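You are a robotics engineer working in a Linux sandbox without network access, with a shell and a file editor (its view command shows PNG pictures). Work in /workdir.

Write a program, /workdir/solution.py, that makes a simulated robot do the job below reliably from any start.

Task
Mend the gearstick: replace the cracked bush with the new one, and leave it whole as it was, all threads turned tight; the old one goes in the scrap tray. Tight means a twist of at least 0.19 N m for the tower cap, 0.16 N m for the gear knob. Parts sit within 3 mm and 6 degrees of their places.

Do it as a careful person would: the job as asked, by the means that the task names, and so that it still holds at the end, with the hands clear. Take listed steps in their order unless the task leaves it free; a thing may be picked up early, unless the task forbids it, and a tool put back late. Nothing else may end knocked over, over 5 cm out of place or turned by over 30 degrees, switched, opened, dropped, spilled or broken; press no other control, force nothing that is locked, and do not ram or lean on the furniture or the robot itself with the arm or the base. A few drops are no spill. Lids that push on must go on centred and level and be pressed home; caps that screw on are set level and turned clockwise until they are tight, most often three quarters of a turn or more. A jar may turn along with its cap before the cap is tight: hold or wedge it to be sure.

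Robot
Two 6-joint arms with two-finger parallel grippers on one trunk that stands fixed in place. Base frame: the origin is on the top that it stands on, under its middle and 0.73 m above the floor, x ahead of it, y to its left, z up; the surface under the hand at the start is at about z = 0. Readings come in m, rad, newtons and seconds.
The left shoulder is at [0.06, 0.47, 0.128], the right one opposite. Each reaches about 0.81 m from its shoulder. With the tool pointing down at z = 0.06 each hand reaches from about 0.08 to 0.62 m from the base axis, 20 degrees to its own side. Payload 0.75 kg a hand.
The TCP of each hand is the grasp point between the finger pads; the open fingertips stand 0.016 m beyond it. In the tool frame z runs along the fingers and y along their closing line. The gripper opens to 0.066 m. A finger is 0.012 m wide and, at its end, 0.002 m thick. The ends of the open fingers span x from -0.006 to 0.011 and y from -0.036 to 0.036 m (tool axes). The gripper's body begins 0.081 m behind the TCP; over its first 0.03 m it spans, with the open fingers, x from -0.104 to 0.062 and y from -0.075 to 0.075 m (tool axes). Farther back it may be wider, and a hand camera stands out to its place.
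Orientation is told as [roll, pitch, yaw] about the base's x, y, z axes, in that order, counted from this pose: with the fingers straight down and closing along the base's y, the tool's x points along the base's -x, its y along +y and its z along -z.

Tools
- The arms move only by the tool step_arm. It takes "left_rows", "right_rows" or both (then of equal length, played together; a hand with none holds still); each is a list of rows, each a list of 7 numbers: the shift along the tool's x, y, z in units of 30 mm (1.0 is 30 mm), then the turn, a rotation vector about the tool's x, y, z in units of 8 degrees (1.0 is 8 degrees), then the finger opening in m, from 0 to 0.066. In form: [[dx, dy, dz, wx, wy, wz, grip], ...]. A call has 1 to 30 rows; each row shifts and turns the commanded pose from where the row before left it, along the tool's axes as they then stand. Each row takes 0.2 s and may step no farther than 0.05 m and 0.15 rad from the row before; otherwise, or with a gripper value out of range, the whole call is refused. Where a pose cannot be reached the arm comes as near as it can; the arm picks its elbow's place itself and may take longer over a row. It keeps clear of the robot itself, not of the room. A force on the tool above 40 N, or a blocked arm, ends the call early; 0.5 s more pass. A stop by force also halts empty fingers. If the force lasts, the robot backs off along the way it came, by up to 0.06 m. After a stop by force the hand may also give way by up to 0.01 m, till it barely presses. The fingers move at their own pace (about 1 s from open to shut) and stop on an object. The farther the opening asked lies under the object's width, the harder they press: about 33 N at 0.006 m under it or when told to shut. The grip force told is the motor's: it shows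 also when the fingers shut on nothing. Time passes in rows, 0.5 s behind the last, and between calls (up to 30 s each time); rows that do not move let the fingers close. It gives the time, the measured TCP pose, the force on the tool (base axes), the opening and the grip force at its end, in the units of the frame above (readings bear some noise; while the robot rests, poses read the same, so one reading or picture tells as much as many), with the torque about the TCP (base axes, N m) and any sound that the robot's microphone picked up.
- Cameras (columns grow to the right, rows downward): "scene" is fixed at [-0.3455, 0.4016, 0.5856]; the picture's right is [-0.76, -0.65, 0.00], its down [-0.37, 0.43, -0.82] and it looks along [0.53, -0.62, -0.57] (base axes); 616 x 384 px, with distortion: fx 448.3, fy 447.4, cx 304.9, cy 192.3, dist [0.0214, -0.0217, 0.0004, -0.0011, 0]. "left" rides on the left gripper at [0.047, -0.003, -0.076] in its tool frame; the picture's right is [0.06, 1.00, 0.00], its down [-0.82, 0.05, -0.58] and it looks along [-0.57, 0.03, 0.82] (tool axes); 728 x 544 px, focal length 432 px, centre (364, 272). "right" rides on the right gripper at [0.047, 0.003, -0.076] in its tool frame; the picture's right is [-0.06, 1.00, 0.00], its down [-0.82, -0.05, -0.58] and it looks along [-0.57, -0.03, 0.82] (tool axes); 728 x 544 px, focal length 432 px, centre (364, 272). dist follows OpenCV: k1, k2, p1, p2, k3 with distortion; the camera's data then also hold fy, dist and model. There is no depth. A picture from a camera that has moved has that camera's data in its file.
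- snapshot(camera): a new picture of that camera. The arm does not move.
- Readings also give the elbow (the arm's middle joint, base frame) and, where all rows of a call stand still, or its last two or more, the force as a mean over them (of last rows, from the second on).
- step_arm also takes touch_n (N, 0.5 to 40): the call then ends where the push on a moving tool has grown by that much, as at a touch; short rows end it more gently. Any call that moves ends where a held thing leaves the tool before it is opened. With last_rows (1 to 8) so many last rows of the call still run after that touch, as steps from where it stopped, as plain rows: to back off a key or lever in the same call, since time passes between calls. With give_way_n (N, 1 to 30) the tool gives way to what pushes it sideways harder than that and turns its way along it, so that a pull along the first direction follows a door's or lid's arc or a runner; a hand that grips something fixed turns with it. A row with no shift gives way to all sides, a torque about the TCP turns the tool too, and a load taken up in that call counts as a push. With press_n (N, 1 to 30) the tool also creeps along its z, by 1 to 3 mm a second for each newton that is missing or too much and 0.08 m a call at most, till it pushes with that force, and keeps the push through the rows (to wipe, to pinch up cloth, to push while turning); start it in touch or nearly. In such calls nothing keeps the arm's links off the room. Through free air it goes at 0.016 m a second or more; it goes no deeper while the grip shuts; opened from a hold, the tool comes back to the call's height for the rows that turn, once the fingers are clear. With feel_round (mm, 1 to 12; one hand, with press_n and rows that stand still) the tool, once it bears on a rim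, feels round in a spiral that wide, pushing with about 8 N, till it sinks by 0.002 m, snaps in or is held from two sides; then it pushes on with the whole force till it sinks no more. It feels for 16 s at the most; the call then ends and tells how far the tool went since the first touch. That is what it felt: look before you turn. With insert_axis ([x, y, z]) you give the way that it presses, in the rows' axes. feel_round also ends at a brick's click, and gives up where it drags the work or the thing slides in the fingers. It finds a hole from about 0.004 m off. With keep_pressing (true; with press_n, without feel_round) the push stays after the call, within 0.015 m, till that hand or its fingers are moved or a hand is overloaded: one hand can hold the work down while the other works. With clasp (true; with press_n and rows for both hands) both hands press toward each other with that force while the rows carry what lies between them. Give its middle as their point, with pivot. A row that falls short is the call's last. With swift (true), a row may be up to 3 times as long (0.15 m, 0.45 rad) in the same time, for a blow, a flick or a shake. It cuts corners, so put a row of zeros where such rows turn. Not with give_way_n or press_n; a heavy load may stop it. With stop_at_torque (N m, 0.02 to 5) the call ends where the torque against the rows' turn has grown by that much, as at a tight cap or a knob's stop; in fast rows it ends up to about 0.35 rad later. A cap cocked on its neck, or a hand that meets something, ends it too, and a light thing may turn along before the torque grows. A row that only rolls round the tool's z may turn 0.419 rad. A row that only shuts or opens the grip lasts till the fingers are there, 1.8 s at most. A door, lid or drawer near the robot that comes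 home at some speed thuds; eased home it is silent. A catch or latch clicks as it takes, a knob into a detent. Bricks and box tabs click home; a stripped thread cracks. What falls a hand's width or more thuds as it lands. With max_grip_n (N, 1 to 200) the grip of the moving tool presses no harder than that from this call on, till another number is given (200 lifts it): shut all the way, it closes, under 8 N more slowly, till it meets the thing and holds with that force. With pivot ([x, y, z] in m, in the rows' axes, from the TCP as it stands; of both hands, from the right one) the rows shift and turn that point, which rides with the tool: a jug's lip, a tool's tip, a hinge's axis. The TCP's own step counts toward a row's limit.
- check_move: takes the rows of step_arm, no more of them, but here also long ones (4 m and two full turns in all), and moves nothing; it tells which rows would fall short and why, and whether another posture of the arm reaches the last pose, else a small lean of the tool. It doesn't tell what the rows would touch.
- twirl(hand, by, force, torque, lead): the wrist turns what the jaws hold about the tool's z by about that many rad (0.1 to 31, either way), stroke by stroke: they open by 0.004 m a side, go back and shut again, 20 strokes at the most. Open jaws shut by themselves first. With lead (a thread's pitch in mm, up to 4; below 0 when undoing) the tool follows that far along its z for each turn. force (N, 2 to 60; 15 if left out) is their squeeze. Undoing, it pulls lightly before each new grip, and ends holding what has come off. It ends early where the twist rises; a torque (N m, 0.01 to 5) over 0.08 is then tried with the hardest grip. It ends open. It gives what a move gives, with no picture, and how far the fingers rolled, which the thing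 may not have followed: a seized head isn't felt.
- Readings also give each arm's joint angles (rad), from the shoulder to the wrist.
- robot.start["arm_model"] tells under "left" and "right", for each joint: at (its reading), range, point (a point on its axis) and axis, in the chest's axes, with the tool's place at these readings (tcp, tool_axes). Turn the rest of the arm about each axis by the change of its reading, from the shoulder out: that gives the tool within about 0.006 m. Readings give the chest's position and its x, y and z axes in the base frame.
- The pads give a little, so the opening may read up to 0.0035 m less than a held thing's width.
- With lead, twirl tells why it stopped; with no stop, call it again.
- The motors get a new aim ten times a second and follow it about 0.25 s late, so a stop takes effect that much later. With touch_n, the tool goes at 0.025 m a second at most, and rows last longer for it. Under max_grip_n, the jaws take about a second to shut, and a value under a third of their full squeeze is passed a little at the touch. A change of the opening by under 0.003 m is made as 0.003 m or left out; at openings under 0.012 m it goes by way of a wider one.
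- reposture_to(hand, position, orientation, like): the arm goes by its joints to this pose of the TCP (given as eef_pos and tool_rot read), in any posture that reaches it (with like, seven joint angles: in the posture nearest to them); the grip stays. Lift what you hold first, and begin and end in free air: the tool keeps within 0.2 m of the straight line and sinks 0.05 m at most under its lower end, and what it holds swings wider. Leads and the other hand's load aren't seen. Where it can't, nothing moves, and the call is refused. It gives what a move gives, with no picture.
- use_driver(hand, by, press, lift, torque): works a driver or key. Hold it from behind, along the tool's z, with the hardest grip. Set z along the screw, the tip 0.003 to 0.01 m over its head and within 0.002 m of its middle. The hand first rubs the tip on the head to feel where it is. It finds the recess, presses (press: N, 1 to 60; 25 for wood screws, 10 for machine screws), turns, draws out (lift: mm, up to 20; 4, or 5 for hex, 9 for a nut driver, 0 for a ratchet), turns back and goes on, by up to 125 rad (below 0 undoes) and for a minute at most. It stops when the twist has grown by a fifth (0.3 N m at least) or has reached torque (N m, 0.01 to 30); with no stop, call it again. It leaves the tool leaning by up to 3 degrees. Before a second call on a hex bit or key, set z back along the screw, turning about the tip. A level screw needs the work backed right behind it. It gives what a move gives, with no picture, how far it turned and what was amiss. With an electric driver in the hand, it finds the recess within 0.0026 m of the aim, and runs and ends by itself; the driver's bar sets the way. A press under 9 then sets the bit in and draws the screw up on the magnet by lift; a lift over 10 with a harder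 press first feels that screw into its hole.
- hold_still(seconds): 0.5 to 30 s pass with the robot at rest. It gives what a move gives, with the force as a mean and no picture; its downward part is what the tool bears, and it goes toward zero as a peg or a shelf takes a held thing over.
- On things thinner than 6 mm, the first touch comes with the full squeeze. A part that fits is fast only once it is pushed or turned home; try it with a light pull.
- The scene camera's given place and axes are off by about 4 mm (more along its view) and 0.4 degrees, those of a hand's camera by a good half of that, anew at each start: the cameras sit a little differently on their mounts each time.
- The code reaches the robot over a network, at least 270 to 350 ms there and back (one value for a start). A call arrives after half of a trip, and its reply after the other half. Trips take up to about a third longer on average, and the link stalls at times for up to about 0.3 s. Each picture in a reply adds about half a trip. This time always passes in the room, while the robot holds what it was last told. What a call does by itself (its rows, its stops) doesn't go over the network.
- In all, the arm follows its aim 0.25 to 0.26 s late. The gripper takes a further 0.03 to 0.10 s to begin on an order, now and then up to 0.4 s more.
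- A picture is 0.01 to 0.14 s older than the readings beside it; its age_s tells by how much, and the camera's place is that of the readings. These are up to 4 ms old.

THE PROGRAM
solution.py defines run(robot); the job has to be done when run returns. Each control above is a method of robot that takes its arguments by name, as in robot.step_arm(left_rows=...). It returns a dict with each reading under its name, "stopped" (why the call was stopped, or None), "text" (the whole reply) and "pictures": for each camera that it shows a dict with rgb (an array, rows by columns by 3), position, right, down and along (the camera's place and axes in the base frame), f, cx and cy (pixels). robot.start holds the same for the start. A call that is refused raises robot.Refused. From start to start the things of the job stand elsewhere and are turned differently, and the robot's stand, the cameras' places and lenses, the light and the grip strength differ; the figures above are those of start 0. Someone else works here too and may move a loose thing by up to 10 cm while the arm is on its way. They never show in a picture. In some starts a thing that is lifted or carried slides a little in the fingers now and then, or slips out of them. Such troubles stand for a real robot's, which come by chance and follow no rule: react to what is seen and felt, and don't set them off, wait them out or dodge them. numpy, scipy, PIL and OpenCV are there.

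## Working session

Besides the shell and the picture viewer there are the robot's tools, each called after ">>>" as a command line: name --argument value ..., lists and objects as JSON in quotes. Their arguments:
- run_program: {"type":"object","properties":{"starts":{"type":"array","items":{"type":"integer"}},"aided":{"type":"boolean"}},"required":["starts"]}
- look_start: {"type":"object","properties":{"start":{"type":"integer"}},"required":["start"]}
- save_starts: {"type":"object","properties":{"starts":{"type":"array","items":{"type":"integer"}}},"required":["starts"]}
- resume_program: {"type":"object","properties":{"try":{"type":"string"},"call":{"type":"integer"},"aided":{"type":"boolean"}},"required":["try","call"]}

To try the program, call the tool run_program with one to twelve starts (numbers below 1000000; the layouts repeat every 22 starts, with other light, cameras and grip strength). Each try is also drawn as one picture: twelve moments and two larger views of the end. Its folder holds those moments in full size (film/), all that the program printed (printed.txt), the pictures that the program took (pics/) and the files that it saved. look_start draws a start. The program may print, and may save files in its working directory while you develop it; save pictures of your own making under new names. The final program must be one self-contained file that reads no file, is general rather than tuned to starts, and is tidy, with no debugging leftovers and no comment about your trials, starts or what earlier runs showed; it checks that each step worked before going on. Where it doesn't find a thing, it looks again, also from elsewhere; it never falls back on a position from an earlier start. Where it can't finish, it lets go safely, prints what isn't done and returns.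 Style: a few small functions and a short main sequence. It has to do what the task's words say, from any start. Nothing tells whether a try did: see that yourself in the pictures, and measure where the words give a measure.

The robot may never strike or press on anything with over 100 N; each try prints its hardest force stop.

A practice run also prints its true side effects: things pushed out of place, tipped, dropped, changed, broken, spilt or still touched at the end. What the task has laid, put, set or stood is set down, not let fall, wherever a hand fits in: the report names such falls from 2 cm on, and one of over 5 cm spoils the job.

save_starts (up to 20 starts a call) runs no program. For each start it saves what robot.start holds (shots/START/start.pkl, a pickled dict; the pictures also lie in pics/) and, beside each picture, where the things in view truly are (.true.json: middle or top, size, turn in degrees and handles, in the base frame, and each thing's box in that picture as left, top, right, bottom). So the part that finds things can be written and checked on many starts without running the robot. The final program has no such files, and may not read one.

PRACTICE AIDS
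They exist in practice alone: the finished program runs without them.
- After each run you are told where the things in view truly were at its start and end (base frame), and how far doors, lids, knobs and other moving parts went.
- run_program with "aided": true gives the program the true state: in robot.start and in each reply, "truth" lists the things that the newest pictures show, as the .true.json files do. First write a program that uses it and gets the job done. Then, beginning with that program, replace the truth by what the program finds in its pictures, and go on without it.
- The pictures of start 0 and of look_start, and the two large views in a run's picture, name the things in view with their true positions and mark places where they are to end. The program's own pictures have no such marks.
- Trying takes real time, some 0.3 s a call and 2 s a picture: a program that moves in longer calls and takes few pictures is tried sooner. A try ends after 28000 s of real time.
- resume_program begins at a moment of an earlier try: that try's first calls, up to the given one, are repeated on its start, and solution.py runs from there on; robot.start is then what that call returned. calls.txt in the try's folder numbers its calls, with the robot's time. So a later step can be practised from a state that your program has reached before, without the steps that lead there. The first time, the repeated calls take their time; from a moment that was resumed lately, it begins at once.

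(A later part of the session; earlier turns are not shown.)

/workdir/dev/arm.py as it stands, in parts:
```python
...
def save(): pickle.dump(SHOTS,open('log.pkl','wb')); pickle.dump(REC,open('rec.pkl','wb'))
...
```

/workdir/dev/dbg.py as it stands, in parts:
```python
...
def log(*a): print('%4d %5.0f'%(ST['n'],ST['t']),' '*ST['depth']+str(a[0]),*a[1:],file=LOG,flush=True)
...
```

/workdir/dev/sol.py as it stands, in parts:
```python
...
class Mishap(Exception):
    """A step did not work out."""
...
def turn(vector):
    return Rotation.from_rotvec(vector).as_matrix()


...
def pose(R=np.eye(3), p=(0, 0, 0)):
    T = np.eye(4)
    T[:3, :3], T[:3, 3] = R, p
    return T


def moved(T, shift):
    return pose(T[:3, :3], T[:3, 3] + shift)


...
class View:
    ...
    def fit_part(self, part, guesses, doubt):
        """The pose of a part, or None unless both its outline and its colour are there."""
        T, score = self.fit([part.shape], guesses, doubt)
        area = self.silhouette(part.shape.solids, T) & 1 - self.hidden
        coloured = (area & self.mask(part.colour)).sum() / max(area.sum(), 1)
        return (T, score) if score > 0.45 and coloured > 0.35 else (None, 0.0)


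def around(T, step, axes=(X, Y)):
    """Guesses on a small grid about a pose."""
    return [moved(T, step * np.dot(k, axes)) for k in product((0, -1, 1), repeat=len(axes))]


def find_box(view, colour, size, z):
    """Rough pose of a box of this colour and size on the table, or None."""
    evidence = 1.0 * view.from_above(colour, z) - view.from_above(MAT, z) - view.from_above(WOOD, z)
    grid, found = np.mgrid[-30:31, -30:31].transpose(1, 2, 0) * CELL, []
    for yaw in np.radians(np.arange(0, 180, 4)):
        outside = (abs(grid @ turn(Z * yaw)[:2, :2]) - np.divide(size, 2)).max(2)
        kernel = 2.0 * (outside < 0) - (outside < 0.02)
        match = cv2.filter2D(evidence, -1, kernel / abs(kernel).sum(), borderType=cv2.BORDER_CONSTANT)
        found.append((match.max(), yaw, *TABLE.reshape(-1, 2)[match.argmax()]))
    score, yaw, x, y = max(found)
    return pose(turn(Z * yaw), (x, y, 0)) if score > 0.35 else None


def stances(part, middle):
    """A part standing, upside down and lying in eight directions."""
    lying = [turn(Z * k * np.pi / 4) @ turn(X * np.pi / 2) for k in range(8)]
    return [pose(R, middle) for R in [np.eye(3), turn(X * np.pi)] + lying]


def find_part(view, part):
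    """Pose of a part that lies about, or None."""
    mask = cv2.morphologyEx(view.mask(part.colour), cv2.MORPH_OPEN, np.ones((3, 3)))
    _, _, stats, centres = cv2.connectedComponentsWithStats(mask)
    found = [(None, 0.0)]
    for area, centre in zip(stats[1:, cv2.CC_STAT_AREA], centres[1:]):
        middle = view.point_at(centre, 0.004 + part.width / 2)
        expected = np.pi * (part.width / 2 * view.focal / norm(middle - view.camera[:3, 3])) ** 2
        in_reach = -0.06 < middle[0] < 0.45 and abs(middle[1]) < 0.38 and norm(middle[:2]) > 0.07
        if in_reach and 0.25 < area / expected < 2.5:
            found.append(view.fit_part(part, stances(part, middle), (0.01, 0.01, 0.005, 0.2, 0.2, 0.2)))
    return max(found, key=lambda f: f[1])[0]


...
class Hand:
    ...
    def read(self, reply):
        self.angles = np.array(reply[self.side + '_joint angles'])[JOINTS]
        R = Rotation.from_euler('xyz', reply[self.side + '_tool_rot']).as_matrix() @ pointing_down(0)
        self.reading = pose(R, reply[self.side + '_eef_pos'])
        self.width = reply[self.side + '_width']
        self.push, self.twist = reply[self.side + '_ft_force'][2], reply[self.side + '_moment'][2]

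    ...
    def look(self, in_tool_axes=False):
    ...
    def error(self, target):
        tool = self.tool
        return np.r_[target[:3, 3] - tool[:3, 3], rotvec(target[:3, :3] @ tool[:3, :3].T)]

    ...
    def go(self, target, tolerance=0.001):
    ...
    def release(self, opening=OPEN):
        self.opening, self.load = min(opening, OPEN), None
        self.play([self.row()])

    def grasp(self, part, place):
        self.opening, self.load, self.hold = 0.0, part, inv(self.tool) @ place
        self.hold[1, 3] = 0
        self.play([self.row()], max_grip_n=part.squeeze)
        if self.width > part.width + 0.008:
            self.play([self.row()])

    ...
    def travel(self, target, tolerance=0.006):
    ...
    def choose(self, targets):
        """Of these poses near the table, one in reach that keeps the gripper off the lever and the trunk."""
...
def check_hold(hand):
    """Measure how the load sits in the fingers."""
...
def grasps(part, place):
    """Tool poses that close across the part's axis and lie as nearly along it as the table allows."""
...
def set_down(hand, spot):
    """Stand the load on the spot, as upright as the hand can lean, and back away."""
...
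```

```bash
cd /workdir; sed -n 400,900p dev/sol.py; cat dev/dbg.py
```

```text
        tool = self.tool
        return np.r_[target[:3, 3] - tool[:3, 3], rotvec(target[:3, :3] @ tool[:3, :3].T)]

    def row(self, shift=(0, 0, 0), spin=(0, 0, 0)):
        return [*np.divide(shift, 0.03).tolist(), *(np.degrees(spin) / 8).tolist(), self.opening]

    def play(self, rows, **options):
        for first in range(0, len(rows), 30):
            reply = self.robot.step_arm(**{self.side + '_rows': rows[first:first + 30]}, **options)
            self.read(reply)
            if reply['stopped']:
                raise Mishap(reply['stopped'])
            if self.load and self.width < 0.4 * self.load.width:
                raise Mishap(f'the {self.load.name} is not in the fingers')

    def shift(self, motion):
        """Shift and turn the command by six numbers in base axes."""
        step, spin = self.reading[:3, :3].T @ motion[:3], self.tool[:3, :3].T @ motion[3:]
        n = 1 + int(max(norm(step) / 0.03, norm(spin) / 0.13))
        self.play([self.row(turn(-spin * i / n) @ step / n, spin / n) for i in range(n)] + [self.row()])

    def nudge(self, target):
        """One move to the target, with an allowance for the joints that have to reverse."""
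        J, error, before = self.jacobian(), self.error(target), self.angles
        wanted = np.linalg.solve(J, error)
        trail = np.where(abs(wanted) > 0.002, np.sign(wanted) * DEAD_BAND, self.trail)
        self.shift(error + J @ (trail - self.trail))
        went = self.angles - before
        self.trail = np.where(abs(went) > 0.003, np.sign(went) * DEAD_BAND,
                              np.clip(trail + wanted - went, -DEAD_BAND, DEAD_BAND))

    def go(self, target, tolerance=0.001):
        for _ in range(6):
            self.nudge(target)
            error = self.error(target)
            if norm(error * (1, 1, 0.7, 0.06, 0.06, 0.02)) < 1.2 * tolerance:
                return
        if norm(error[:3]) > tolerance + 0.004:
            raise Mishap(f'the {self.side} hand did not get where it was sent')

    def slide(self, target, step=0.004, ease=True):
        """Go straight up or down to the target in short steps; False if something holds the hand back."""
        rise, lag = target[2, 3] - self.tool[2, 3], 0.0
        n = 1 + int(abs(rise) / step)
        for _ in range(n):
            z = self.tool[2, 3] + rise / n
            self.nudge(at_height(target, z))
            lag = max(0.0, lag + np.sign(rise) * (z - self.tool[2, 3]))
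            if lag > 0.005 and -np.sign(rise) * self.push > 8:
                if ease:
                    self.shift(np.r_[-Z * np.sign(rise) * lag, 0, 0, 0])
                return False
        return True

    def roll(self, angle, pitch=0.0):
        """Turn clockwise about the tool's axis, following a thread."""
        n = 1 + int(abs(angle) / 0.41)
        self.play([self.row(Z * pitch * angle / n / (2 * np.pi), Z * angle / n)] * n)

    def release(self, opening=OPEN):
        self.opening, self.load = min(opening, OPEN), None
        self.play([self.row()])

    def grasp(self, part, place):
        self.opening, self.load, self.hold = 0.0, part, inv(self.tool) @ place
        self.hold[1, 3] = 0
        self.play([self.row()], max_grip_n=part.squeeze)
        if self.width > part.width + 0.008:
            self.play([self.row()])

    def bearing(self, point):
        return heading(point - self.pivots[0])

    def over(self, point, z, wrist=0.0, back=0.0):
        """Pointing down at height z, this much short of a point as seen from the shoulder."""
        bearing = self.bearing(point)
        return at_height(pose(pointing_down(bearing + wrist), point - back * turn(Z * bearing) @ X), z)

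    def wrist_at(self, T):
        return wrap(heading(T[:3, 1]) - np.pi / 2 - self.bearing(T[:3, 3]))

    def route(self, target):
        """Poses on the way to the target: up, round without passing the wrist's stop, across."""
        tool = self.tool
        if norm(self.error(target) * (1, 1, 0, 0.1, 0.1, 0.1)) < 0.025:
            return []
        up, across = (at_height(T, max(T[2, 3], CARRY)) for T in (tool, target))
        swing = self.wrist_at(target) - self.wrist_at(tool)
        halfway = pose(turn(Z * swing / 2) @ tool[:3, :3], (up[:3, 3] + across[:3, 3]) / 2)
        return [up] * int(tool[2, 3] < CARRY - 0.008) + [halfway] * int(abs(swing) > 2) + [across]

    def travel(self, target, tolerance=0.006):
        if not self.other.resting:
            self.other.rest()
        self.resting = False
        for T in self.route(target):
            self.go(T, 0.008)
        if norm(self.error(target)[:3]) > tolerance or norm(self.error(target)[3:]) > 0.05:
            self.go(target, tolerance)

    def rest(self):
        self.other.resting, other_rests = True, self.other.resting
        self.travel(self.over(np.array([0.26, 0.36 * self.sign, 0]), 0.24), 0.02)
        self.other.resting, self.resting = other_rests, True

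    def can_reach(self, target):
        poses = [self.tool] + self.route(target) + [target]
        steps = [inv(a) @ b for a, b in zip(poses, poses[1:])]
        rows = [self.row(T[:3, 3], rotvec(T[:3, :3])) for T in steps]
        return 'short' not in self.robot.check_move(**{self.side + '_rows': rows})['text']

    def choose(self, targets):
        """Of these poses near the table, one in reach that keeps the gripper off the lever and the trunk."""
        def clearance(T):
            plan = cv2.convexHull(np.float32(apply(T, GRIPPER)[:, :2]))
            return min(-cv2.pointPolygonTest(plan, tuple(pole), True) - radius
                       for pole, radius in ((self.gear[:2, 3], 0.005), (np.zeros(2), 0.03)))

        usable = [T for T in targets if abs(self.wrist_at(T)) < STROKE and clearance(T) > 0.003]
        for T in sorted(usable, key=lambda T: abs(self.wrist_at(T)) - 300 * min(clearance(T), 0.02)):
            if self.can_reach(T):
                return T
        raise Mishap(f'the {self.side} hand has no room')


# ---------------------------------------------------------------- finding one's way

LOOKOUTS = [(0.14, 0.27, 0), (0.14, 0.12, 2.8), (0.25, 0.2, -0.4), (0.1, 0.2, 0.5), (0.25, 0.2, 0.9)]


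def survey(hand):
    """Views of the table from one lookout after another."""
    for x, y, wrist in LOOKOUTS:
        hand.travel(hand.over(np.array([x, y * hand.sign, 0]), 0.27, wrist))
        yield hand.look()


def calibrate_camera(hand):
    """Find where the camera sits from where it sees the fingers."""
    shape = Shape(fingers(OPEN, FINGER[:5]), [], [])
    for _ in survey(hand):
        view = hand.look(in_tool_axes=True)
        view.hidden[:] = 0
        T, score = view.fit([shape], around(pose(), 0.003), (0.002,) * 3 + (0.002,) * 3, (24, 16, 9, 6, 4, 3, 2, 2))
        if score > 0.35:
            hand.mount = inv(T) @ hand.mount
            return
    raise Mishap(f'the {hand.side} camera does not see the fingers')


def find_gearstick(hand, parts):
    for view in survey(hand):
        plate = find_box(view, NAVY, PLATE_SIZE, 0.012)
        if plate is not None:
            leaning = [plate @ pose(turn([a, b, 0])) for a, b in product((0, -0.06, 0.06), repeat=2)]
            T, score = view.fit(gearstick(parts), leaning, (0.02,) * 3 + (0.1,) * 3)
            if score > 0.5:
                return hand.set_gear(T, heading(T[:3, 0]))
    raise Mishap('the gearstick is not to be seen')


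def locate(hand, parts, tilt=FIXED, step=0.004):
    """Update the gearstick's place from a new view and return that; None if it is not where it was."""
    view = hand.look()
    T, score = view.fit(gearstick(parts), around(hand.gear, step), (0.005, 0.005, 0.002, tilt, tilt, 0.05))
    if score < 0.45:
        return None
    tool = hand.tool
    hand.set_gear(T, heading(T[:3, 0]))
    view.camera = hand.tool @ inv(tool) @ view.camera
    return view


def inspect(hand, parts, back=0.06, **doubts):
    """A close view of the gearstick, which is searched for if need be."""
    for again in (hand.gear is None, True):
        if again:
            find_gearstick(hand, parts)
        hand.travel(hand.over(hand.gear[:3, 3], CARRY, back=back))
        view = locate(hand, parts, **doubts)
        if view:
            return view
    raise Mishap('the gearstick cannot be made out')


def calibrate(hand):
    """Find the hand's tilt from the upright gearstick, and its yaw from two views some way apart."""
    hand.release()
    calibrate_camera(hand)
    read, seen = [], []
    for back in (0.16, 0.03):
        inspect(hand, STACK, back, tilt=0.03, step=0.009)
        read.append(hand.tool[:3, 3])
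        seen.append(apply(inv(hand.gear), hand.tool[:3, 3]))
    hand.set_gear(hand.gear, heading(read[1] - read[0]) - heading(seen[1] - seen[0]))


def height_on_lever(hand, part, expected):
    """How far above its seat the part is; None if it is not on the lever."""
    view = inspect(hand, below(part) + [part] * expected)
    if part is not KNOB:
        top = part.seat + np.vstack(part.shape.solids)[:, 2].max()
        view.hidden |= view.silhouette(lever_above(top).solids, hand.gear, 2)
    guesses = [moved(hand.gear, Z * (part.seat + rise)) for rise in (0, 0.004, 0.008, 0.014)]
    T, _ = view.fit_part(part, guesses, (0.0003, 0.0003, 0.004, 0.005, 0.005, FIXED))
    return None if T is None or T[2, 3] < part.seat - 0.004 else T[2, 3] - part.seat


def check_hold(hand):
    """Measure how the load sits in the fingers."""
    view = hand.look(in_tool_axes=True)
    tipped = [hand.hold, pose(turn(Y * 0.25)) @ hand.hold, pose(turn(-Y * 0.25)) @ hand.hold]
    guesses = [guess for T in tipped for guess in around(T, 0.004, (X, Z))]
    T, _ = view.fit_part(hand.load, guesses, (0.003, 0.0005, 0.003, 0.01, 0.05, 0.01))
    if T is None:
        raise Mishap(f'the {hand.load.name} cannot be made out in the fingers')
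    hand.hold = T


def tilt_in_hand(hand):
    return np.arctan2(hand.hold[0, 2], -hand.hold[2, 2])


def holds_squarely(hand):
    """Whether the load sits well enough to go on the lever; a threaded one has to run true with the wrist."""
    part, (x, _, z) = hand.load, hand.hold[:3, 3]
    tilt, off = (0.06, 0.002) if part.pitch else (0.15, 0.006)
    return abs(tilt_in_hand(hand)) < tilt and abs(x) < off and abs(z - part.grip) < 0.005


# ---------------------------------------------------------------- parts on the table

YAWS = np.radians(np.arange(0, 360, 15))


def lowest(part, T):
    return apply(T, np.vstack(part.shape.solids))[:, 2].min()


def grasps(part, place):
    """Tool poses that close across the part's axis and lie as nearly along it as the table allows."""
    axis = place[:3, 2]
    tilt = np.arccos(np.clip(axis[2], -1, 1))
    if part is SPRING and tilt > np.pi / 2:
        axis, tilt = -axis, np.pi - tilt
    lean = min(tilt, MAX_LEAN)
    if tilt < 0.12:
        turns = [pointing_down(yaw) for yaw in YAWS]
    elif tilt > np.pi - 0.12:
        turns = [pointing_down(yaw, lean) for yaw in YAWS]
    else:
        turns = [pointing_down(heading(axis), lean), pointing_down(heading(-axis), -lean)]
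    depth = part.grip if tilt < 0.8 else max(0.007, (lowest(part, place) + 0.02 - place[2, 3]) / np.cos(lean))
    return [pose(R, place[:3, 3] - R[:, 2] * depth) for R in turns]


def pick_up(hand, part, place):
    """Take a part from the table; it is looked at again from close by."""
    hand.release(part.width + 0.03)
    for distance in (0.09, 0.045):
        target = hand.choose(grasps(part, place))
        hand.travel(target @ pose(p=-Z * distance), 0.004)
        guesses = around(place, 0.005) + stances(part, place[:3, 3])
        place, _ = hand.look().fit_part(part, guesses, (0.01, 0.01, 0.005, 0.1, 0.1, 0.1))
        if place is None:
            raise Mishap(f'the {part.name} is no longer where it was seen')
    target = min(grasps(part, place), key=lambda T: norm(hand.error(T)[3:]))
    if norm(hand.error(target)[3:]) > 0.3:
        raise Mishap(f'the {part.name} lies otherwise than it seemed')
    hand.go(target @ pose(p=-Z * 0.012), 0.002)
    hand.go(target)
    hand.grasp(part, place)
    hand.go(moved(hand.tool, Z * 0.04), 0.006)
    check_hold(hand)


def set_down(hand, spot):
    """Stand the load on the spot, as upright as the hand can lean, and back away."""
    part, lean = hand.load, np.clip(tilt_in_hand(hand), -MAX_LEAN, MAX_LEAN)
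    places = [pose(pointing_down(yaw, lean)) for yaw in YAWS]
    target = hand.choose([moved(T, spot - (T @ hand.hold)[:3, 3] * (1, 1, 0) - Z * lowest(part, T @ hand.hold))
                          for T in places])
    hand.travel(moved(target, Z * 0.02), 0.003)
    if hand.slide(moved(target, -Z * 0.02)):
        raise Mishap(f'the {part.name} found no ground')
    hand.release(part.width + 0.024)
    hand.go(hand.tool @ pose(p=-Z * 0.05), 0.008)
    hand.release()


def find_spot(hand):
    for view in survey(hand):
        hand.spot = free_spot(view, hand)
        if hand.spot is not None:
            return
    raise Mishap('there is no free place on the table')


def search(hands, part):
    """The hand on whose side a loose part lies, and the part's pose."""
    for hand in hands:
        for view in survey(hand):
            view.hidden |= view.silhouette([lathe((20, 27), (160, 12))], hand.gear)
            place = find_part(view, part)
            if place is not None:
                spot = free_spot(view, hand)
                hand.spot = hand.spot if spot is None else spot
                return hand if place[1, 3] * hand.sign > -0.03 else hand.other, place
    raise Mishap(f'the {part.name} is not to be seen')


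def fetch(hands, part):
    """Pick up a loose part, standing it up first if need be; returns the hand that holds it."""
    for _ in range(4):
        hand, place = search(hands, part)
        pick_up(hand, part, place)
        if holds_squarely(hand):
            return hand
        set_down(hand, hand.spot)
    raise Mishap(f'the {part.name} does not sit squarely in the fingers')


# ---------------------------------------------------------------- parts on the lever

TIGHT = 0.4             # N m beyond the wrist's own friction: about twice what either thread needs


def grip_on_lever(hand, part, rise, wrist):
    """Take hold of a part that is this far above its seat; returns the torque it takes to roll the empty wrist."""
    foot = hand.gear[:3, 3]
    hand.release(part.width + 0.02)
    hand.roll(hand.wrist_at(hand.tool) - wrist)
    friction = abs(hand.twist)
    target = hand.over(foot, part.seat + rise + part.grip, wrist)
    if hand.tool[2, 3] > target[2, 3] + 0.02:
        hand.go(at_height(target, CARRY), 0.002)
        hand.go(moved(target, Z * 0.012), 0.002)
    hand.go(target)
    hand.grasp(part, moved(hand.gear, Z * (part.seat + rise)))
    return friction


def comes_off(hand):
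    return hand.slide(moved(hand.tool, Z * 0.012))


def unscrew(hand, part, rise):
    for _ in range(12):
        grip_on_lever(hand, part, rise, -STROKE)
        hand.roll(-2 * STROKE, part.pitch)
        rise = min(rise + part.pitch * STROKE / np.pi, part.thread)
        if rise > part.thread / 2 and comes_off(hand):
            return
    raise Mishap(f'the {part.name} does not come off its thread')


def lift_off(hand, part):
    """Take the top part off the lever and hold it clear; False if it is not on the lever."""
    rise = height_on_lever(hand, part, True)
    if rise is None:
        return False
    if part.pitch:
        unscrew(hand, part, rise)
    else:
        grip_on_lever(hand, part, rise, 0)
    if not hand.slide(at_height(hand.tool, CARRY), 0.015):
        raise Mishap(f'the {part.name} sticks on the lever')
    check_hold(hand)
    return True


def lower_onto_lever(hand, part):
    """Bring the load down over the lever till it rests on its seat or its thread."""
    def target(z):
        R = pointing_down(hand.bearing(hand.gear[:3, 3]) + STROKE * bool(part.pitch),
                          0 if part.pitch else tilt_in_hand(hand))
        return pose(R, hand.gear[:3, 3] + Z * z - R @ hand.hold[:3, 3])

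    half = -lowest(part, pose())
    hand.travel(target(LEVER_TIP + half + 0.022), 0.003)
    check_hold(hand)
    if not holds_squarely(hand):
        raise Mishap(f'the {part.name} has slid in the fingers')
    if not locate(hand, below(part), step=0.002):
        raise Mishap('the gearstick is no longer where it was')
    hand.go(target(LEVER_TIP + half + 0.008))
    start = part.seat + part.thread
    if part is not KNOB:
        passed = hand.slide(target(LEVER_TIP - half - 0.003), 0.005) and hand.slide(target(start + 0.008), 0.015)
        if not passed:
            raise Mishap(f'the {part.name} does not go over the lever')
    hand.slide(target(start - 0.012), ease=not part.pitch)


def start_thread(hand, part):
    """Turn the load onto its thread; it is kept in the hand till a pull shows that it has caught."""
    for _ in range(3):
        hand.roll(2 * STROKE, part.pitch)
        if not comes_off(hand):
            return
        hand.roll(-2 * STROKE)
        hand.slide(moved(hand.tool, -Z * 0.025), ease=False)
    raise Mishap(f'the {part.name} does not catch its thread')


def tighten(hand, part, rise):
    frictions = []
    for _ in range(12):
        frictions.append(grip_on_lever(hand, part, rise, STROKE))
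        hand.play([hand.row()], max_grip_n=200)
        twist = 0.0
        while hand.angles[5] > -STROKE:
            hand.roll(0.4 if twist < 0.12 else 0.1, part.pitch)
            twist = hand.twist - np.median(frictions)
            if twist > TIGHT:
                return
        rise = max(rise - part.pitch * STROKE / np.pi, 0)
    raise Mishap(f'the {part.name} does not come tight')


def back_off(hand):
    hand.release(hand.width + 0.02)
    hand.go(at_height(hand.tool, CARRY), 0.006)
    hand.release()


# ---------------------------------------------------------------- the job

def take_off(hands, part):
    hand = hands[0]
    find_spot(hand)
    if lift_off(hand, part):
        set_down(hand, hand.spot)


def put_on(hands, part):
    hand = hands[0]
    rise = height_on_lever(hand, part, False)
    if rise is None:
        hand, rise = fetch(hands, part), part.thread - part.pitch
        lower_onto_lever(hand, part)
        if part.pitch:
            start_thread(hand, part)
    if part.pitch:
        tighten(hand, part, rise)
    back_off(hand)
    rise = height_on_lever(hands[0], part, True)
    if rise is None or rise > 0.002:
        take_off(hands, part)
        raise Mishap(f'the {part.name} is not on its seat')


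def find_tray(hand):
    for view in survey(hand):
        tray = find_box(view, RED, TRAY_SIZE, 0.02)
        if tray is not None:
            return tray
    raise Mishap('the scrap tray is not to be seen')


def scrap(hands, part):
    hand = hands[1]
    find_spot(hand)
    if not lift_off(hand, part):
        hand = fetch(hands[::-1], part)
    set_down(hand, find_tray(hand)[:3, 3])
    tray = find_tray(hand)
    hand.travel(hand.over(tray[:3, 3], 0.14, back=0.03))
    place = find_part(hand.look(), part)
    if place is None or (abs(apply(inv(tray), place[:3, 3])[:2]) > np.divide(TRAY_SIZE, 2)).any():
        raise Mishap(f'the {part.name} is not in the tray')


def let_go(hand):
    """Free the hand without dropping what it holds."""
    hand.read(hand.robot.hold_still(seconds=1))
    if hand.load and hand.width > 0.4 * hand.load.width and hand.slide(at_height(hand.tool, CARRY), 0.01):
        set_down(hand, hand.spot)
    elif not hand.resting:
        back_off(hand)


def attempt(hands, job, step, *arguments):
    """Do a step, and again after a mishap; True once it has worked."""
    for _ in range(5):
        try:
            for hand in hands:
                if hand.opening < OPEN:
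                    let_go(hand)
            step(*arguments)
            return True
        except (Mishap, hands[0].robot.Refused) as mishap:
            print(f'Trouble ({job}): {mishap}')
    return False


def run(robot):
    hands = left, right = Hand(robot, 'left'), Hand(robot, 'right')
    left.other, right.other = right, left
    steps = [(f'calibrate the {hand.side} hand', calibrate, hand) for hand in (right, left)]
    steps += [(f'take off the {part.name}', take_off, hands, part) for part in (KNOB, GAITER, CAP, SPRING)]


# ================= development hooks
import pickle, sys, time, builtins, traceback
np.set_printoptions(precision=1,suppress=True,linewidth=220,floatmode='fixed')
LOG=open('log.txt','w'); ST=dict(t=0,n=0,shot=-1,truth=None,depth=0); SHOTS=[]; FITS=[]
def log(*a): print('%4d %5.0f'%(ST['n'],ST['t']),' '*ST['depth']+str(a[0]),*a[1:],file=LOG,flush=True)
def f3(v): return '['+' '.join('%.1f'%x for x in v)+']'
def fp(T): return 'None' if T is None else f3(T[:3,3]*1e3)+' ax'+f3(np.degrees(np.arcsin(np.clip(T[:3,2],-1,1))))
def hs(h): return '%s p%s w%.1f Fz%.0f Mz%.2f q7 %.2f'%(h.side[0],f3(h.tool[:3,3]*1e3),h.width*1e3,h.push,h.twist,h.angles[5])
def tr(name):
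    for t in ST['truth'] or []:
        if name in t['name'] and 'leaflet' not in t['name'] and 'centre' in t: return 'TRUE %s t%s'%([round(v*1e3) for v in t['centre']],t.get('tilt'))
    return ''
class Proxy:
    def __init__(s,r): s.r=r; s.start=r.start; s.Refused=r.Refused
    def __getattr__(s,k):
        def f(**kw):
            r=getattr(s.r,k)(**kw); ST['n']+=1; ST['t']=r.get('clock',ST['t'])
            if k=='snapshot': ST['shot']+=1; ST['truth']=r.get('truth'); ST['pic']=r['pictures'][kw['camera']]
            if k=='step_arm':
                skip=('stopped','clock','left_','right_','chest','left joints allow','right joints allow','the commanded pose now')
                ex=[l for l in r['text'].split('\n') if not l.startswith(skip)]
                if ex or r['stopped']: log('!!',r['stopped'],ex)
            if k=='check_move' and 'short' in r['text']: log('check:',r['text'][:130])
            return r
        return f
def wrapfn(owner,name,post=None,pre=True):
    fn=getattr(owner,name) if not isinstance(owner,dict) else owner[name]
    def g(*a,**k):
        if pre: log(name,*[x.name for x in a if isinstance(x,Part)],*[x.side for x in a if isinstance(x,Hand)]); ST['depth']+=1
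        try: r=fn(*a,**k)
        except Mishap as e:
            if not hasattr(e,'seen'): e.seen=1; log('MISHAP',e)
            raise
        finally: ST['depth']-=pre
        if post:
            m=post(r,*a)
            if m: log(name,m)
        return r
    setattr(owner,name,g) if not isinstance(owner,dict) else owner.update({name:g})
G=globals()
for n in 'calibrate take_off put_on scrap lift_off pick_up set_down lower_onto_lever start_thread tighten let_go find_gearstick'.split(): wrapfn(G,n)
def fitpost(r,v,shapes,guesses,doubt,*a):
    ST['fit']=r; FITS.append(dict(n=ST['pn'] if hasattr(v,'n')==0 else v.n,camera=v.camera.copy(),T=r[0],score=r[1],uv=v.project(v.outline(shapes,r[0])[0]).astype(np.float16),who=sys._getframe(2).f_code.co_name+'<'+sys._getframe(3).f_code.co_name))
wrapfn(View,'fit',fitpost,False)
def lookpost(v,h,*a): v.n=ST['n']; ST['pn']=v.n; SHOTS.append(dict(n=v.n,side=h.side,tool=h.tool,mount=h.mount,mat=h.mat,width=h.width,gear=h.gear,load=h.load and h.load.name,hold=h.hold,truth=ST['truth'],f=(ST['pic']['f'],ST['pic']['cx'],ST['pic']['cy'])))
wrapfn(Hand,'look',lookpost,False)
sc=lambda:'sc%.2f'%ST['fit'][1]
wrapfn(G,'calibrate_camera',lambda r,h:fp(ST['fit'][0])+sc(),False)
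wrapfn(G,'locate',lambda r,h,*a:'%s g%s yaw%.1f skew%s sag%.1f %s'%(sc(),f3(h.gear[:2,3]*1e3),np.degrees(heading(h.gear[:3,0])),f3(np.degrees(rotvec(h.skew))),h.sag*1e3,tr('gearstick')),False)
wrapfn(G,'height_on_lever',lambda r,h,p,e:'%s %s %s %s'%(p.name,r and round(r*1e3,1),sc(),tr(p.name)),False)
wrapfn(G,'check_hold',lambda r,h:'%s tilt%.1f %s %s %s'%(f3(h.hold[:3,3]*1e3),np.degrees(tilt_in_hand(h)),sc(),hs(h),tr(h.load.name)),False)
wrapfn(G,'find_part',lambda r,v,p:'%s %s %s'%(p.name,fp(r),tr(p.name)),False)
wrapfn(G,'find_box',lambda r,*a:fp(r)[:18],False)
wrapfn(G,'free_spot',lambda r,*a:None if r is None else f3(r[:2]*1e3),False)
wrapfn(View,'fit_part',lambda r,v,p,*a:'%s %s %s'%(fp(r[0]),sc(),tr(p.name)) if sys._getframe(2).f_code.co_name=='pick_up' else None,False)
wrapfn(Hand,'grasp',lambda r,h,*a:hs(h),False)
wrapfn(Hand,'slide',lambda r,h,T,*a:'%s to %.0f %s'%(r,T[2,3]*1e3,hs(h)),False)
TW=[]
def rollpost(r,h,a,*p):
    if 0<a<0.41 and p: TW.append('%.2f'%h.twist); return None
wrapfn(Hand,'roll',rollpost,False)
_rel=Hand.release
def rel(h,*a):
    if TW: log('twists',' '.join(TW),hs(h)); TW.clear()
    return _rel(h,*a)
Hand.release=rel
wrapfn(Hand,'go',lambda r,h,T,tol=0.001:'miss %s'%f3(h.error(T)[:3]*1e3) if norm(h.error(T)[:3])>2*tol else None,False)
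_run=run
def run(robot):
    try: _run(Proxy(robot))
    except Exception: log(traceback.format_exc()); raise
    finally: pickle.dump((SHOTS,FITS),open('fits.pkl','wb')); log('end cpu %.0f'%time.process_time())
```

```bash
cd /workdir; tail -22 dev/sol.py; wc -l dev/sol.py; cat dev/t8.py; cat dev/mont.py; python3 -c "
import json;print(json.dumps(json.load(open('shots/0/pics/000_scene.true.json')))[:3000])" ; ls shots/0 shots/0/pics
```

```text
            for hand in hands:
                if hand.opening < OPEN:
                    let_go(hand)
            step(*arguments)
            return True
        except (Mishap, hands[0].robot.Refused) as mishap:
            print(f'Trouble ({job}): {mishap}')
    return False


def run(robot):
    hands = left, right = Hand(robot, 'left'), Hand(robot, 'right')
    left.other, right.other = right, left
    steps = [(f'calibrate the {hand.side} hand', calibrate, hand) for hand in (right, left)]
    steps += [(f'take off the {part.name}', take_off, hands, part) for part in (KNOB, GAITER, CAP, SPRING)]
    steps += [('scrap the cracked bush', scrap, hands, OLD_BUSH)]
    steps += [(f'put on the {part.name}', put_on, hands, part) for part in STACK]
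    while steps and attempt(hands, *steps[0]):
        steps.pop(0)
    for hand in hands:
        attempt(hands, 'clear the hands', hand.rest)
    print('Not done: ' + ', '.join(step[0] for step in steps) if steps else 'The gearstick is mended.')
907 dev/sol.py
import sys,pickle,time; sys.path.insert(0,'dev')
from sol import *
import vis
from types import SimpleNamespace as NS
np.set_printoptions(precision=2,suppress=True,linewidth=200)
for k in(2,5,7,10):
    st=pickle.load(open(f'shots/{k}/start.pkl','rb')); L=pickle.load(open(f'runs/024_start{k}/log.pkl','rb'))
    for i in(0,10):
        s,r,h=L[i]; H=Hand(NS(start=st,snapshot=lambda camera:r),h); H.read(s); H.travel=lambda *a:None
        t=time.time(); calibrate_camera(H); d=(H.mount[:3,3]-vis.cam_mount(k,h)[:3,3])*1e3; t1=time.time()
        find_gearstick(H,STACK); v=H.look(); p=find_part(v,NEW_BUSH); tr=find_box(v,RED,TRAY_SIZE,0.02)
        print(k,h[0],d,H.gear[:2,3]*1e3,np.degrees(rotvec(H.skew)),'bush',None if p is None else (p[:3,3]*1e3,p[:3,2]),'tray',None if tr is None else tr[:2,3]*1e3,free_spot(v,H),'%.1f %.1f'%(t1-t,time.time()-t1))
    print('   ',[(t['name'],t['centre'],t['tilt']) for t in st['truth'] if t['name'] in('new bush','scrap tray')] if 'truth' in st else [(t['name'],t.get('centre'),t.get('tilt')) for t in L[0][1]['truth'] if t['name'] in('new bush','scrap tray')])
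import sys
from PIL import Image, ImageDraw
def mont(files,out,cols=2,rot=False,scale=1.0,crop=None):
    ims=[Image.open(f).convert('RGB') for f in files]
    if crop: ims=[i.crop(crop) for i in ims]
    if rot: ims=[i.rotate(180) for i in ims]
    ims=[i.resize((int(i.width*scale),int(i.height*scale)),Image.LANCZOS) for i in ims]
    w=max(i.width for i in ims);h=max(i.height for i in ims)
    W=Image.new('RGB',(w*cols,h*((len(ims)+cols-1)//cols)))
    for k,(i,f) in enumerate(zip(ims,files)):
        ImageDraw.Draw(i).text((3,3),'/'.join(f.split('/')[-3::2]),fill=(255,255,0))
        W.paste(i,((k%cols)*w,(k//cols)*h))
    W.save(out)
if __name__=='__main__':
    import argparse
    a=argparse.ArgumentParser();a.add_argument('files',nargs='+');a.add_argument('-o',default='/workdir/pics/m.png');a.add_argument('-c',type=int,default=2);a.add_argument('-r',action='store_true');a.add_argument('-s',type=float,default=1);a.add_argument('--crop',type=lambda s:tuple(map(int,s.split(','))))
    a=a.parse_args();mont(a.files,a.o,a.c,a.r,a.s,a.crop)
{"time_s": 0.0, "things": [{"name": "gearstick", "centre": [0.18, -0.015, 0.031], "size": [0.15, 0.11, 0.062], "yaw": -90.0, "tilt": 0, "foot_top_z": [0.0, 0.062], "box": [192, 215, 289, 282]}, {"name": "gear lever rod", "centre": [0.18, -0.015, 0.093], "size": [0.026, 0.025, 0.134], "yaw": -90.0, "tilt": 0, "foot_top_z": [0.026, 0.16], "box": [233, 187, 239, 194]}, {"name": "new bush", "centre": [0.116, 0.21, 0.019], "size": [0.031, 0.031, 0.02], "yaw": -60.0, "tilt": 0, "foot_top_z": [0.009, 0.029], "box": [148, 319, 172, 345]}, {"name": "lever gaiter", "centre": [0.18, -0.015, 0.113], "size": [0.044, 0.044, 0.038], "yaw": -90.0, "tilt": 0, "foot_top_z": [0.094, 0.132], "box": [225, 190, 250, 217]}, {"name": "tower cap", "centre": [0.18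, -0.015, 0.077], "size": [0.053, 0.053, 0.045], "yaw": -90.0, "tilt": 0, "foot_top_z": [0.054, 0.099], "box": [224, 204, 254, 235]}, {"name": "gear knob", "centre": [0.18, -0.015, 0.169], "size": [0.038, 0.037, 0.038], "yaw": -90.0, "tilt": 0, "foot_top_z": [0.15, 0.189], "box": [223, 162, 245, 187]}, {"name": "yellow test lead", "centre": [0.353, -0.48, 0.003], "corners": [[0.232, -0.467, 0.002], [0.232, -0.492, 0.002], [0.484, -0.5, 0.007], [0.484, -0.46, 0.007]], "top_z": 0.007, "box": [284, 119, 345, 149]}, {"name": "blue test lead", "centre": [0.353, -0.54, 0.003], "corners": [[0.237, -0.525, 0.002], [0.236, -0.557, 0.002], [0.484, -0.56, 0.007], [0.484, -0.52, 0.007]], "top_z": 0.007, "box": [297, 113, 374, 143]}, {"name": "yellow plug", "centre": [0.509, -0.46, 0.007], "size": [0.014, 0.014, 0.054], "yaw": 90.0, "tilt": 90, "foot_top_z": [0.0, 0.014], "box": [270, 118, 285, 126]}, {"name": "yellow plug", "centre": [0.509, -0.5, 0.007], "size": [0.014, 0.014, 0.054], "yaw": 90.0, "tilt": 90, "foot_top_z": [0.0, 0.014], "box": [280, 114, 294, 121]}, {"name": "blue plug", "centre": [0.509, -0.52, 0.007], "size": [0.014, 0.014, 0.054], "yaw": 90.0, "tilt": 90, "foot_top_z": [0.0, 0.014], "box": [284, 111, 298, 119]}, {"name": "blue plug", "centre": [0.509, -0.56, 0.007], "size": [0.014, 0.014, 0.054], "yaw": 90.0, "tilt": 90, "foot_top_z": [0.0, 0.014], "box": [293, 107, 307, 115]}, {"name": "gearstick leaflet", "centre": [0.549, -0.11, 0.133], "size": [0.42, 0.193, 0.265], "yaw": -78.0, "tilt": 0, "foot_top_z": [0.0, 0.265], "box": [45, 34, 249, 222]}, {"name": "spare parts board", "centre": [0.176, 0.254, 0.005], "size": [0.2, 0.2, 0.009], "yaw": -69.0, "tilt": 0, "foot_top_z": [0.0, 0.009], "box": [11, 273, 205, 388]}, {"name": "scrap tray", "centre": [0.156, -0.307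, 0.018], "size": [0.15, 0.11, 0.035], "yaw": -116.0, "tilt": 0, "foot_top_z": [0.0, 0.035], "box": [304, 162, 382, 203]}]}
shots/0:
pics
start.pkl

shots/0/pics:
000_left.json
000_left.png
000_left.true.json
000_right.json
000_right.png
000_right.true.json
000_scene.json
000_scene.png
000_scene.true.json
```

View /workdir/start0/pics/000_scene.png

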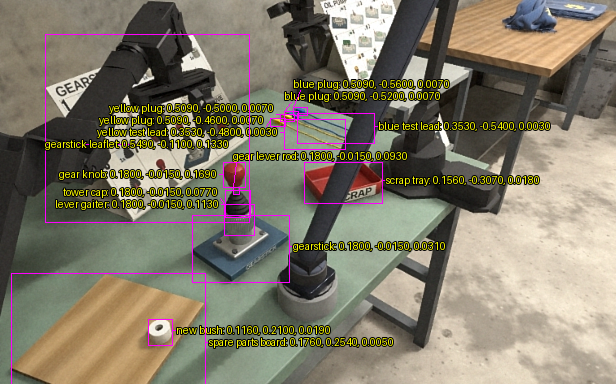

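```bash
cd /workdir; cat > dev/t9.py <<'E'
import sys,pickle,time; sys.path.insert(0,'dev')
from PIL import Image
import numpy as np
ims=[]
for k in(2,5,7,10):
    L=pickle.load(open(f'runs/024_start{k}/log.pkl','rb'))
    for i in(0,10):
        s,r,h=L[i]; ims.append(np.array(Image.fromarray(r['pictures'][h]['rgb']).rotate(180).resize((485,362)))); print(k,h,s[h+'_eef_pos'],s[h+'_tool_rot'])
W=np.vstack([np.hstack(ims[0::2]),np.hstack(ims[1::2])]); Image.fromarray(W).save('pics/m.png')
E
python3 dev/t9.py; python3 dev/t8.py
```

```text
2 left [0.1834, 0.1836, 0.2672] [-0.002, 0.016, -1.559]
2 right [0.1822, -0.2162, 0.2637] [0.0, 0.016, 1.569]
5 left [0.1817, 0.2389, 0.2717] [0.001, -0.002, -1.572]
5 right [0.1807, -0.1632, 0.2674] [0.0, 0.018, 1.571]
7 left [0.1842, 0.186, 0.2678] [-0.007, 0.016, -1.567]
7 right [0.181, -0.2153, 0.2646] [0.002, 0.018, 1.571]
10 left [0.1327, 0.1882, 0.2705] [0.012, 0.0, -1.562]
10 right [0.1311, -0.2151, 0.2709] [-0.012, 0.003, 1.559]
2 l [ 0.12  0.08 -0.09] [187.67  -5.78] [ 1.2  -1.34  0.01] bush (array([221.15, 137.91,  17.82]), array([-0.16,  0.41, -0.9 ])) tray [ 112. -248.] [0.28 0.1  0.  ] 0.3 1.0
2 r [ 0.06 -0.13 -0.01] [169.55 -23.99] [ 1.57 -1.69  0.01] bush (array([194.47, 112.92,  18.9 ]), array([-0.73,  0.67,  0.12])) tray [176. 188.] [ 0.2  -0.16  0.  ] 0.3 1.0
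    [('new bush', [0.217, 0.126, 0.016], 26), ('scrap tray', None, None), ('scrap tray', [0.106, -0.28, 0.018], 0)]
5 l [0.03 0.07 0.16] [172.39  33.04] [0.34 1.66 0.01] bush (array([ 46.29, 197.88,  16.15]), array([-0.01, -0.01,  1.  ])) tray [ 140. -216.] [0.2 0.2 0. ] 0.3 1.0
5 r [ 0.05 -0.25  0.03] [191.35  26.65] [ 2.31 -0.47  0.02] bush (array([ 65.24, 171.38,  17.25]), array([-0.01,  0.03,  1.  ])) tray [ 132. -164.] [ 0.25 -0.1   0.  ] 0.3 0.9
    [('new bush', [0.047, 0.193, 0.01], 0), ('scrap tray', None, None), ('scrap tray', [0.14, -0.181, 0.018], 0)]
7 l [ 0.06  0.19 -0.18] [194.39  -7.05] [-2.11 -1.01 -0.02] bush (array([192.15, 164.56,  23.86]), array([-0.01, -0.02,  1.  ])) tray [ 112. -224.] [0.29 0.12 0.  ] 0.3 1.2
7 r [ 0.09 -0.16 -0.17] [179.79 -21.51] [-0.39 -1.76 -0.01] bush None tray [  88. -236.] [ 0.24 -0.15  0.  ] 0.4 0.9
    [('new bush', [0.185, 0.155, 0.019], 0), ('scrap tray', None, None), ('scrap tray', [0.097, -0.251, 0.018], 0)]
10 l [-0.14 -0.01  0.02] [142.29 -13.6 ] [-0.55  0.93  0.01] bush (array([ -4.62, -88.12,  19.43]), array([-0.99, -0.05,  0.11])) tray [ 148. -248.] [0.21 0.11 0.  ] 0.4 1.2
10 r [ 0.04 -0.04  0.05] [132.05 -17.72] [-0.28  0.1   0.  ] bush (array([-18.04, 243.57,  18.53]), array([ 0.01, -0.03,  1.  ])) tray [132. 196.] [ 0.18 -0.15  0.  ] 0.3 0.9
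    [('new bush', [-0.023, 0.25, 0.019], 0), ('scrap tray', None, None), ('scrap tray', [0.119, -0.275, 0.018], 0)]
```

View /workdir/pics/m.png

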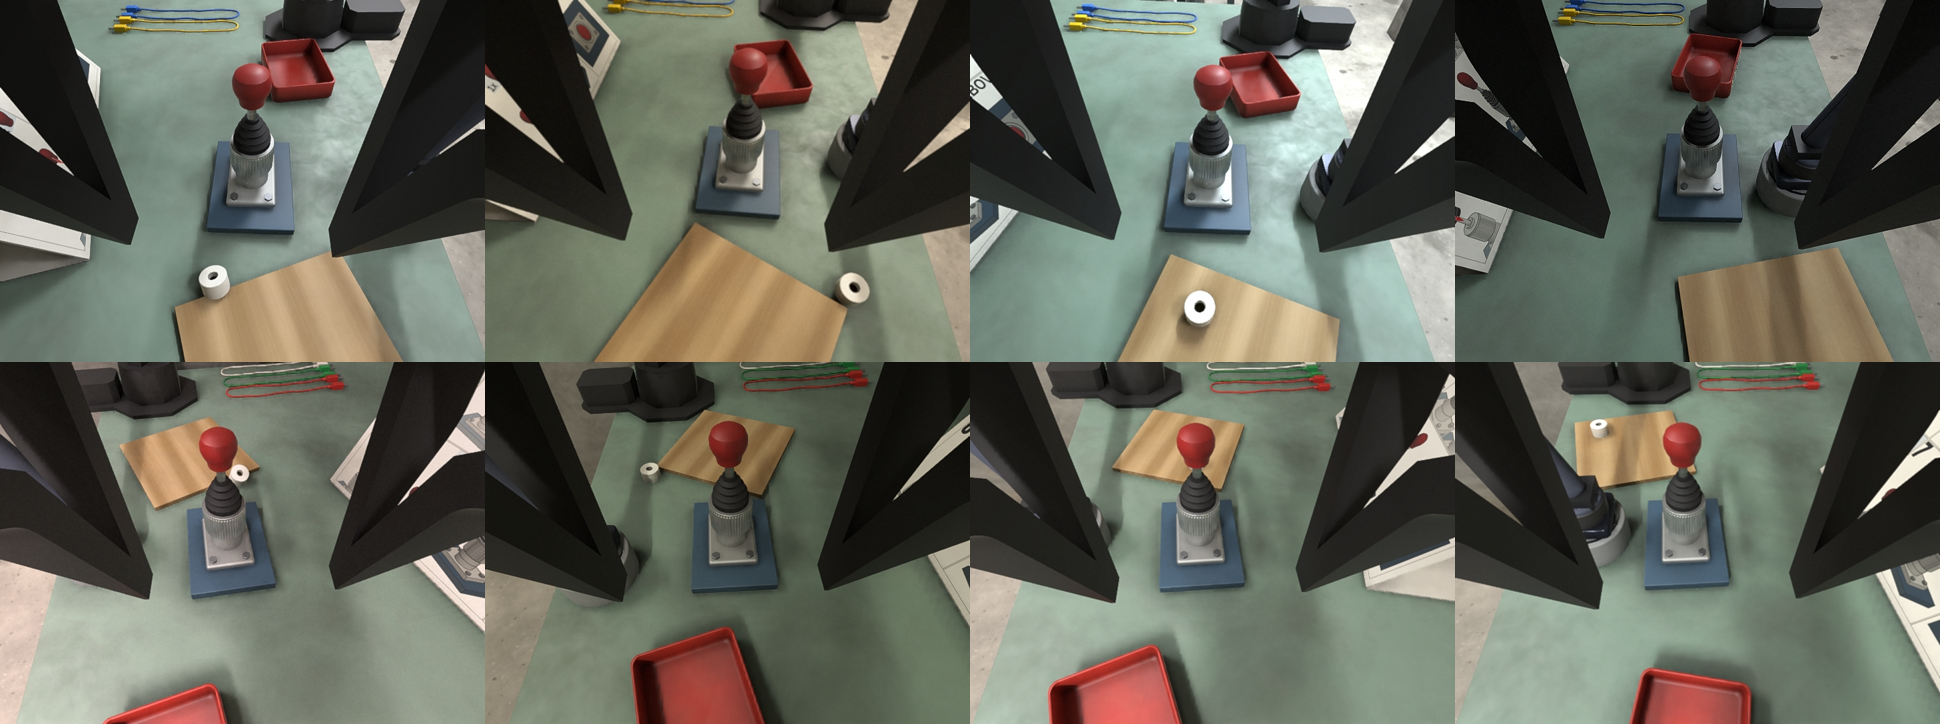

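```bash
cd /workdir; python3 - <<'E'
import re
s=open('dev/sol.py').read()
old=s[s.index("def pick_up("):s.index("def set_down(")]
new='''def look_closely(hand, part, place, distance, guesses):
    """A loose part's pose as seen from this far back along the way to it."""
    hand.travel(hand.choose(grasps(part, place)) @ pose(p=-Z * distance), 0.004)
    place, _ = hand.look().fit_part(part, guesses, (0.01, 0.01, 0.005, 0.1, 0.1, 0.1))
    if place is None:
        raise Mishap(f'the {part.name} is no longer where it was seen')
    return place


def pick_up(hand, part, middle):
    """Take a part from the table; how it lies is made out from close by."""
    hand.release(part.width + 0.03)
    upright = pose(p=middle)
    place = look_closely(hand, part, upright, 0.07, around(upright, 0.008) + stances(part, middle))
    place = look_closely(hand, part, place, 0.045, around(place, 0.004))
    target = min(grasps(part, place), key=lambda T: norm(hand.error(T)[3:]))
    if norm(hand.error(target)[3:]) > 0.3:
        raise Mishap(f'the {part.name} lies otherwise than it seemed')
    hand.go(target @ pose(p=-Z * 0.012), 0.002)
    hand.go(target)
    hand.grasp(part, place)
    hand.go(moved(hand.tool, Z * 0.04), 0.006)
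    check_hold(hand)


'''
s=s.replace(old,new)
s=s.replace("hand.other, place\n","hand.other, place[:3, 3]\n")
s=s.replace("norm(middle[:2]) > 0.07","norm(middle[:2]) > 0.07")
s=s.replace("return pose(turn(Z * yaw), (x, y, 0)) if score > 0.35 else None","return pose(turn(Z * yaw), (x, y, 0)) if score > least else None")
s=s.replace("def find_box(view, colour, size, z):","def find_box(view, colour, size, z, least):")
s=s.replace("PLATE_SIZE, 0.012)","PLATE_SIZE, 0.012, 0.35)").replace("TRAY_SIZE, 0.02)","TRAY_SIZE, 0.02, 0.6)")
open('dev/sol.py','w').write(s)
d=open('dev/dbg.py').read()
d=d.replace("=='pick_up'","=='look_closely'")
open('dev/dbg.py','w').write(d)
E
dev/mk
```

```text
(no output)
```

>>> run_program --starts '[0]' --aided true

```text
start 0: the program ran to its end; ended at 37 s after 24 calls; force stops 0; side effects: none; picture: runs/026_start0/film.png
truly, at the start (base frame, m): gearstick middle [0.18, -0.015, 0.031], turned -90.0 degrees; gear lever rod middle [0.18, -0.015, 0.093], turned -90.0 degrees; new bush middle [0.116, 0.21, 0.019], turned -60.0 degrees; lever gaiter middle [0.18, -0.015, 0.113], turned -90.0 degrees; tower cap middle [0.18, -0.015, 0.077], turned -90.0 degrees; gear knob middle [0.18, -0.015, 0.169], turned -90.0 degrees; yellow test lead middle [0.353, -0.48, 0.003]; blue test lead middle [0.353, -0.54, 0.003]; yellow plug middle [0.509, -0.46, 0.007], turned 90.0 degrees; yellow plug middle [0.509, -0.5, 0.007], turned 90.0 degrees; blue plug middle [0.509, -0.52, 0.007], turned 90.0 degrees; blue plug middle [0.509, -0.56, 0.007], turned 90.0 degrees; gearstick leaflet middle [0.549, -0.11, 0.133], turned -78.0 degrees; spare parts board middle [0.176, 0.254, 0.005], turned -69.0 degrees; scrap tray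 middle [0.156, -0.307, 0.018], turned -116.0 degrees
truly, at the end (base frame, m): gearstick middle [0.18, -0.015, 0.031], turned -90.0 degrees; gear lever rod middle [0.18, -0.015, 0.093], turned -90.0 degrees; new bush middle [0.116, 0.21, 0.019], turned -60.0 degrees; lever gaiter middle [0.18, -0.015, 0.113], turned -90.0 degrees; tower cap middle [0.18, -0.015, 0.077], turned -90.0 degrees; gear knob middle [0.18, -0.015, 0.169], turned -90.0 degrees; scrap tray middle [0.156, -0.307, 0.018], turned -116.0 degrees; spare parts board middle [0.176, 0.254, 0.005], turned -69.0 degrees; yellow test lead middle [0.353, -0.48, 0.003]; blue test lead middle [0.353, -0.54, 0.003]; yellow plug middle [0.509, -0.46, 0.007], turned 90.0 degrees; yellow plug middle [0.509, -0.5, 0.007], turned 90.0 degrees; blue plug middle [0.509, -0.52, 0.007], turned 90.0 degrees; blue plug middle [0.509, -0.56, 0.007], turned 90.0 degrees; gearstick leaflet middle [0.549, -0.11, 0.133], turned -78.0 degrees
Trouble (calibrate the left hand): stopped in row 6 (left hand): the arm was blocked (upper arm on something outside); the commanded pose is now the measured one
Trouble (calibrate the left hand): stopped in row 3 (left hand): the arm was blocked (upper arm on something outside); the commanded pose is now the measured one
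Trouble (calibrate the left hand): stopped in row 3 (left hand): the arm was blocked; the commanded pose is now the measured one
Trouble (calibrate the left hand): stopped in row 3 (left hand): the arm was blocked; the commanded pose is now the measured one
Trouble (calibrate the left hand): stopped in row 3 (left hand): the arm was blocked (upper arm on something outside); the commanded pose is now the measured one
Not done: calibrate the left hand, take off the gear knob, take off the gaiter, take off the tower cap, take off the spring, scrap the cracked bush, put on the new bush, put on the spring, put on the tower cap, put on the gaiter, put on the gear knob
```

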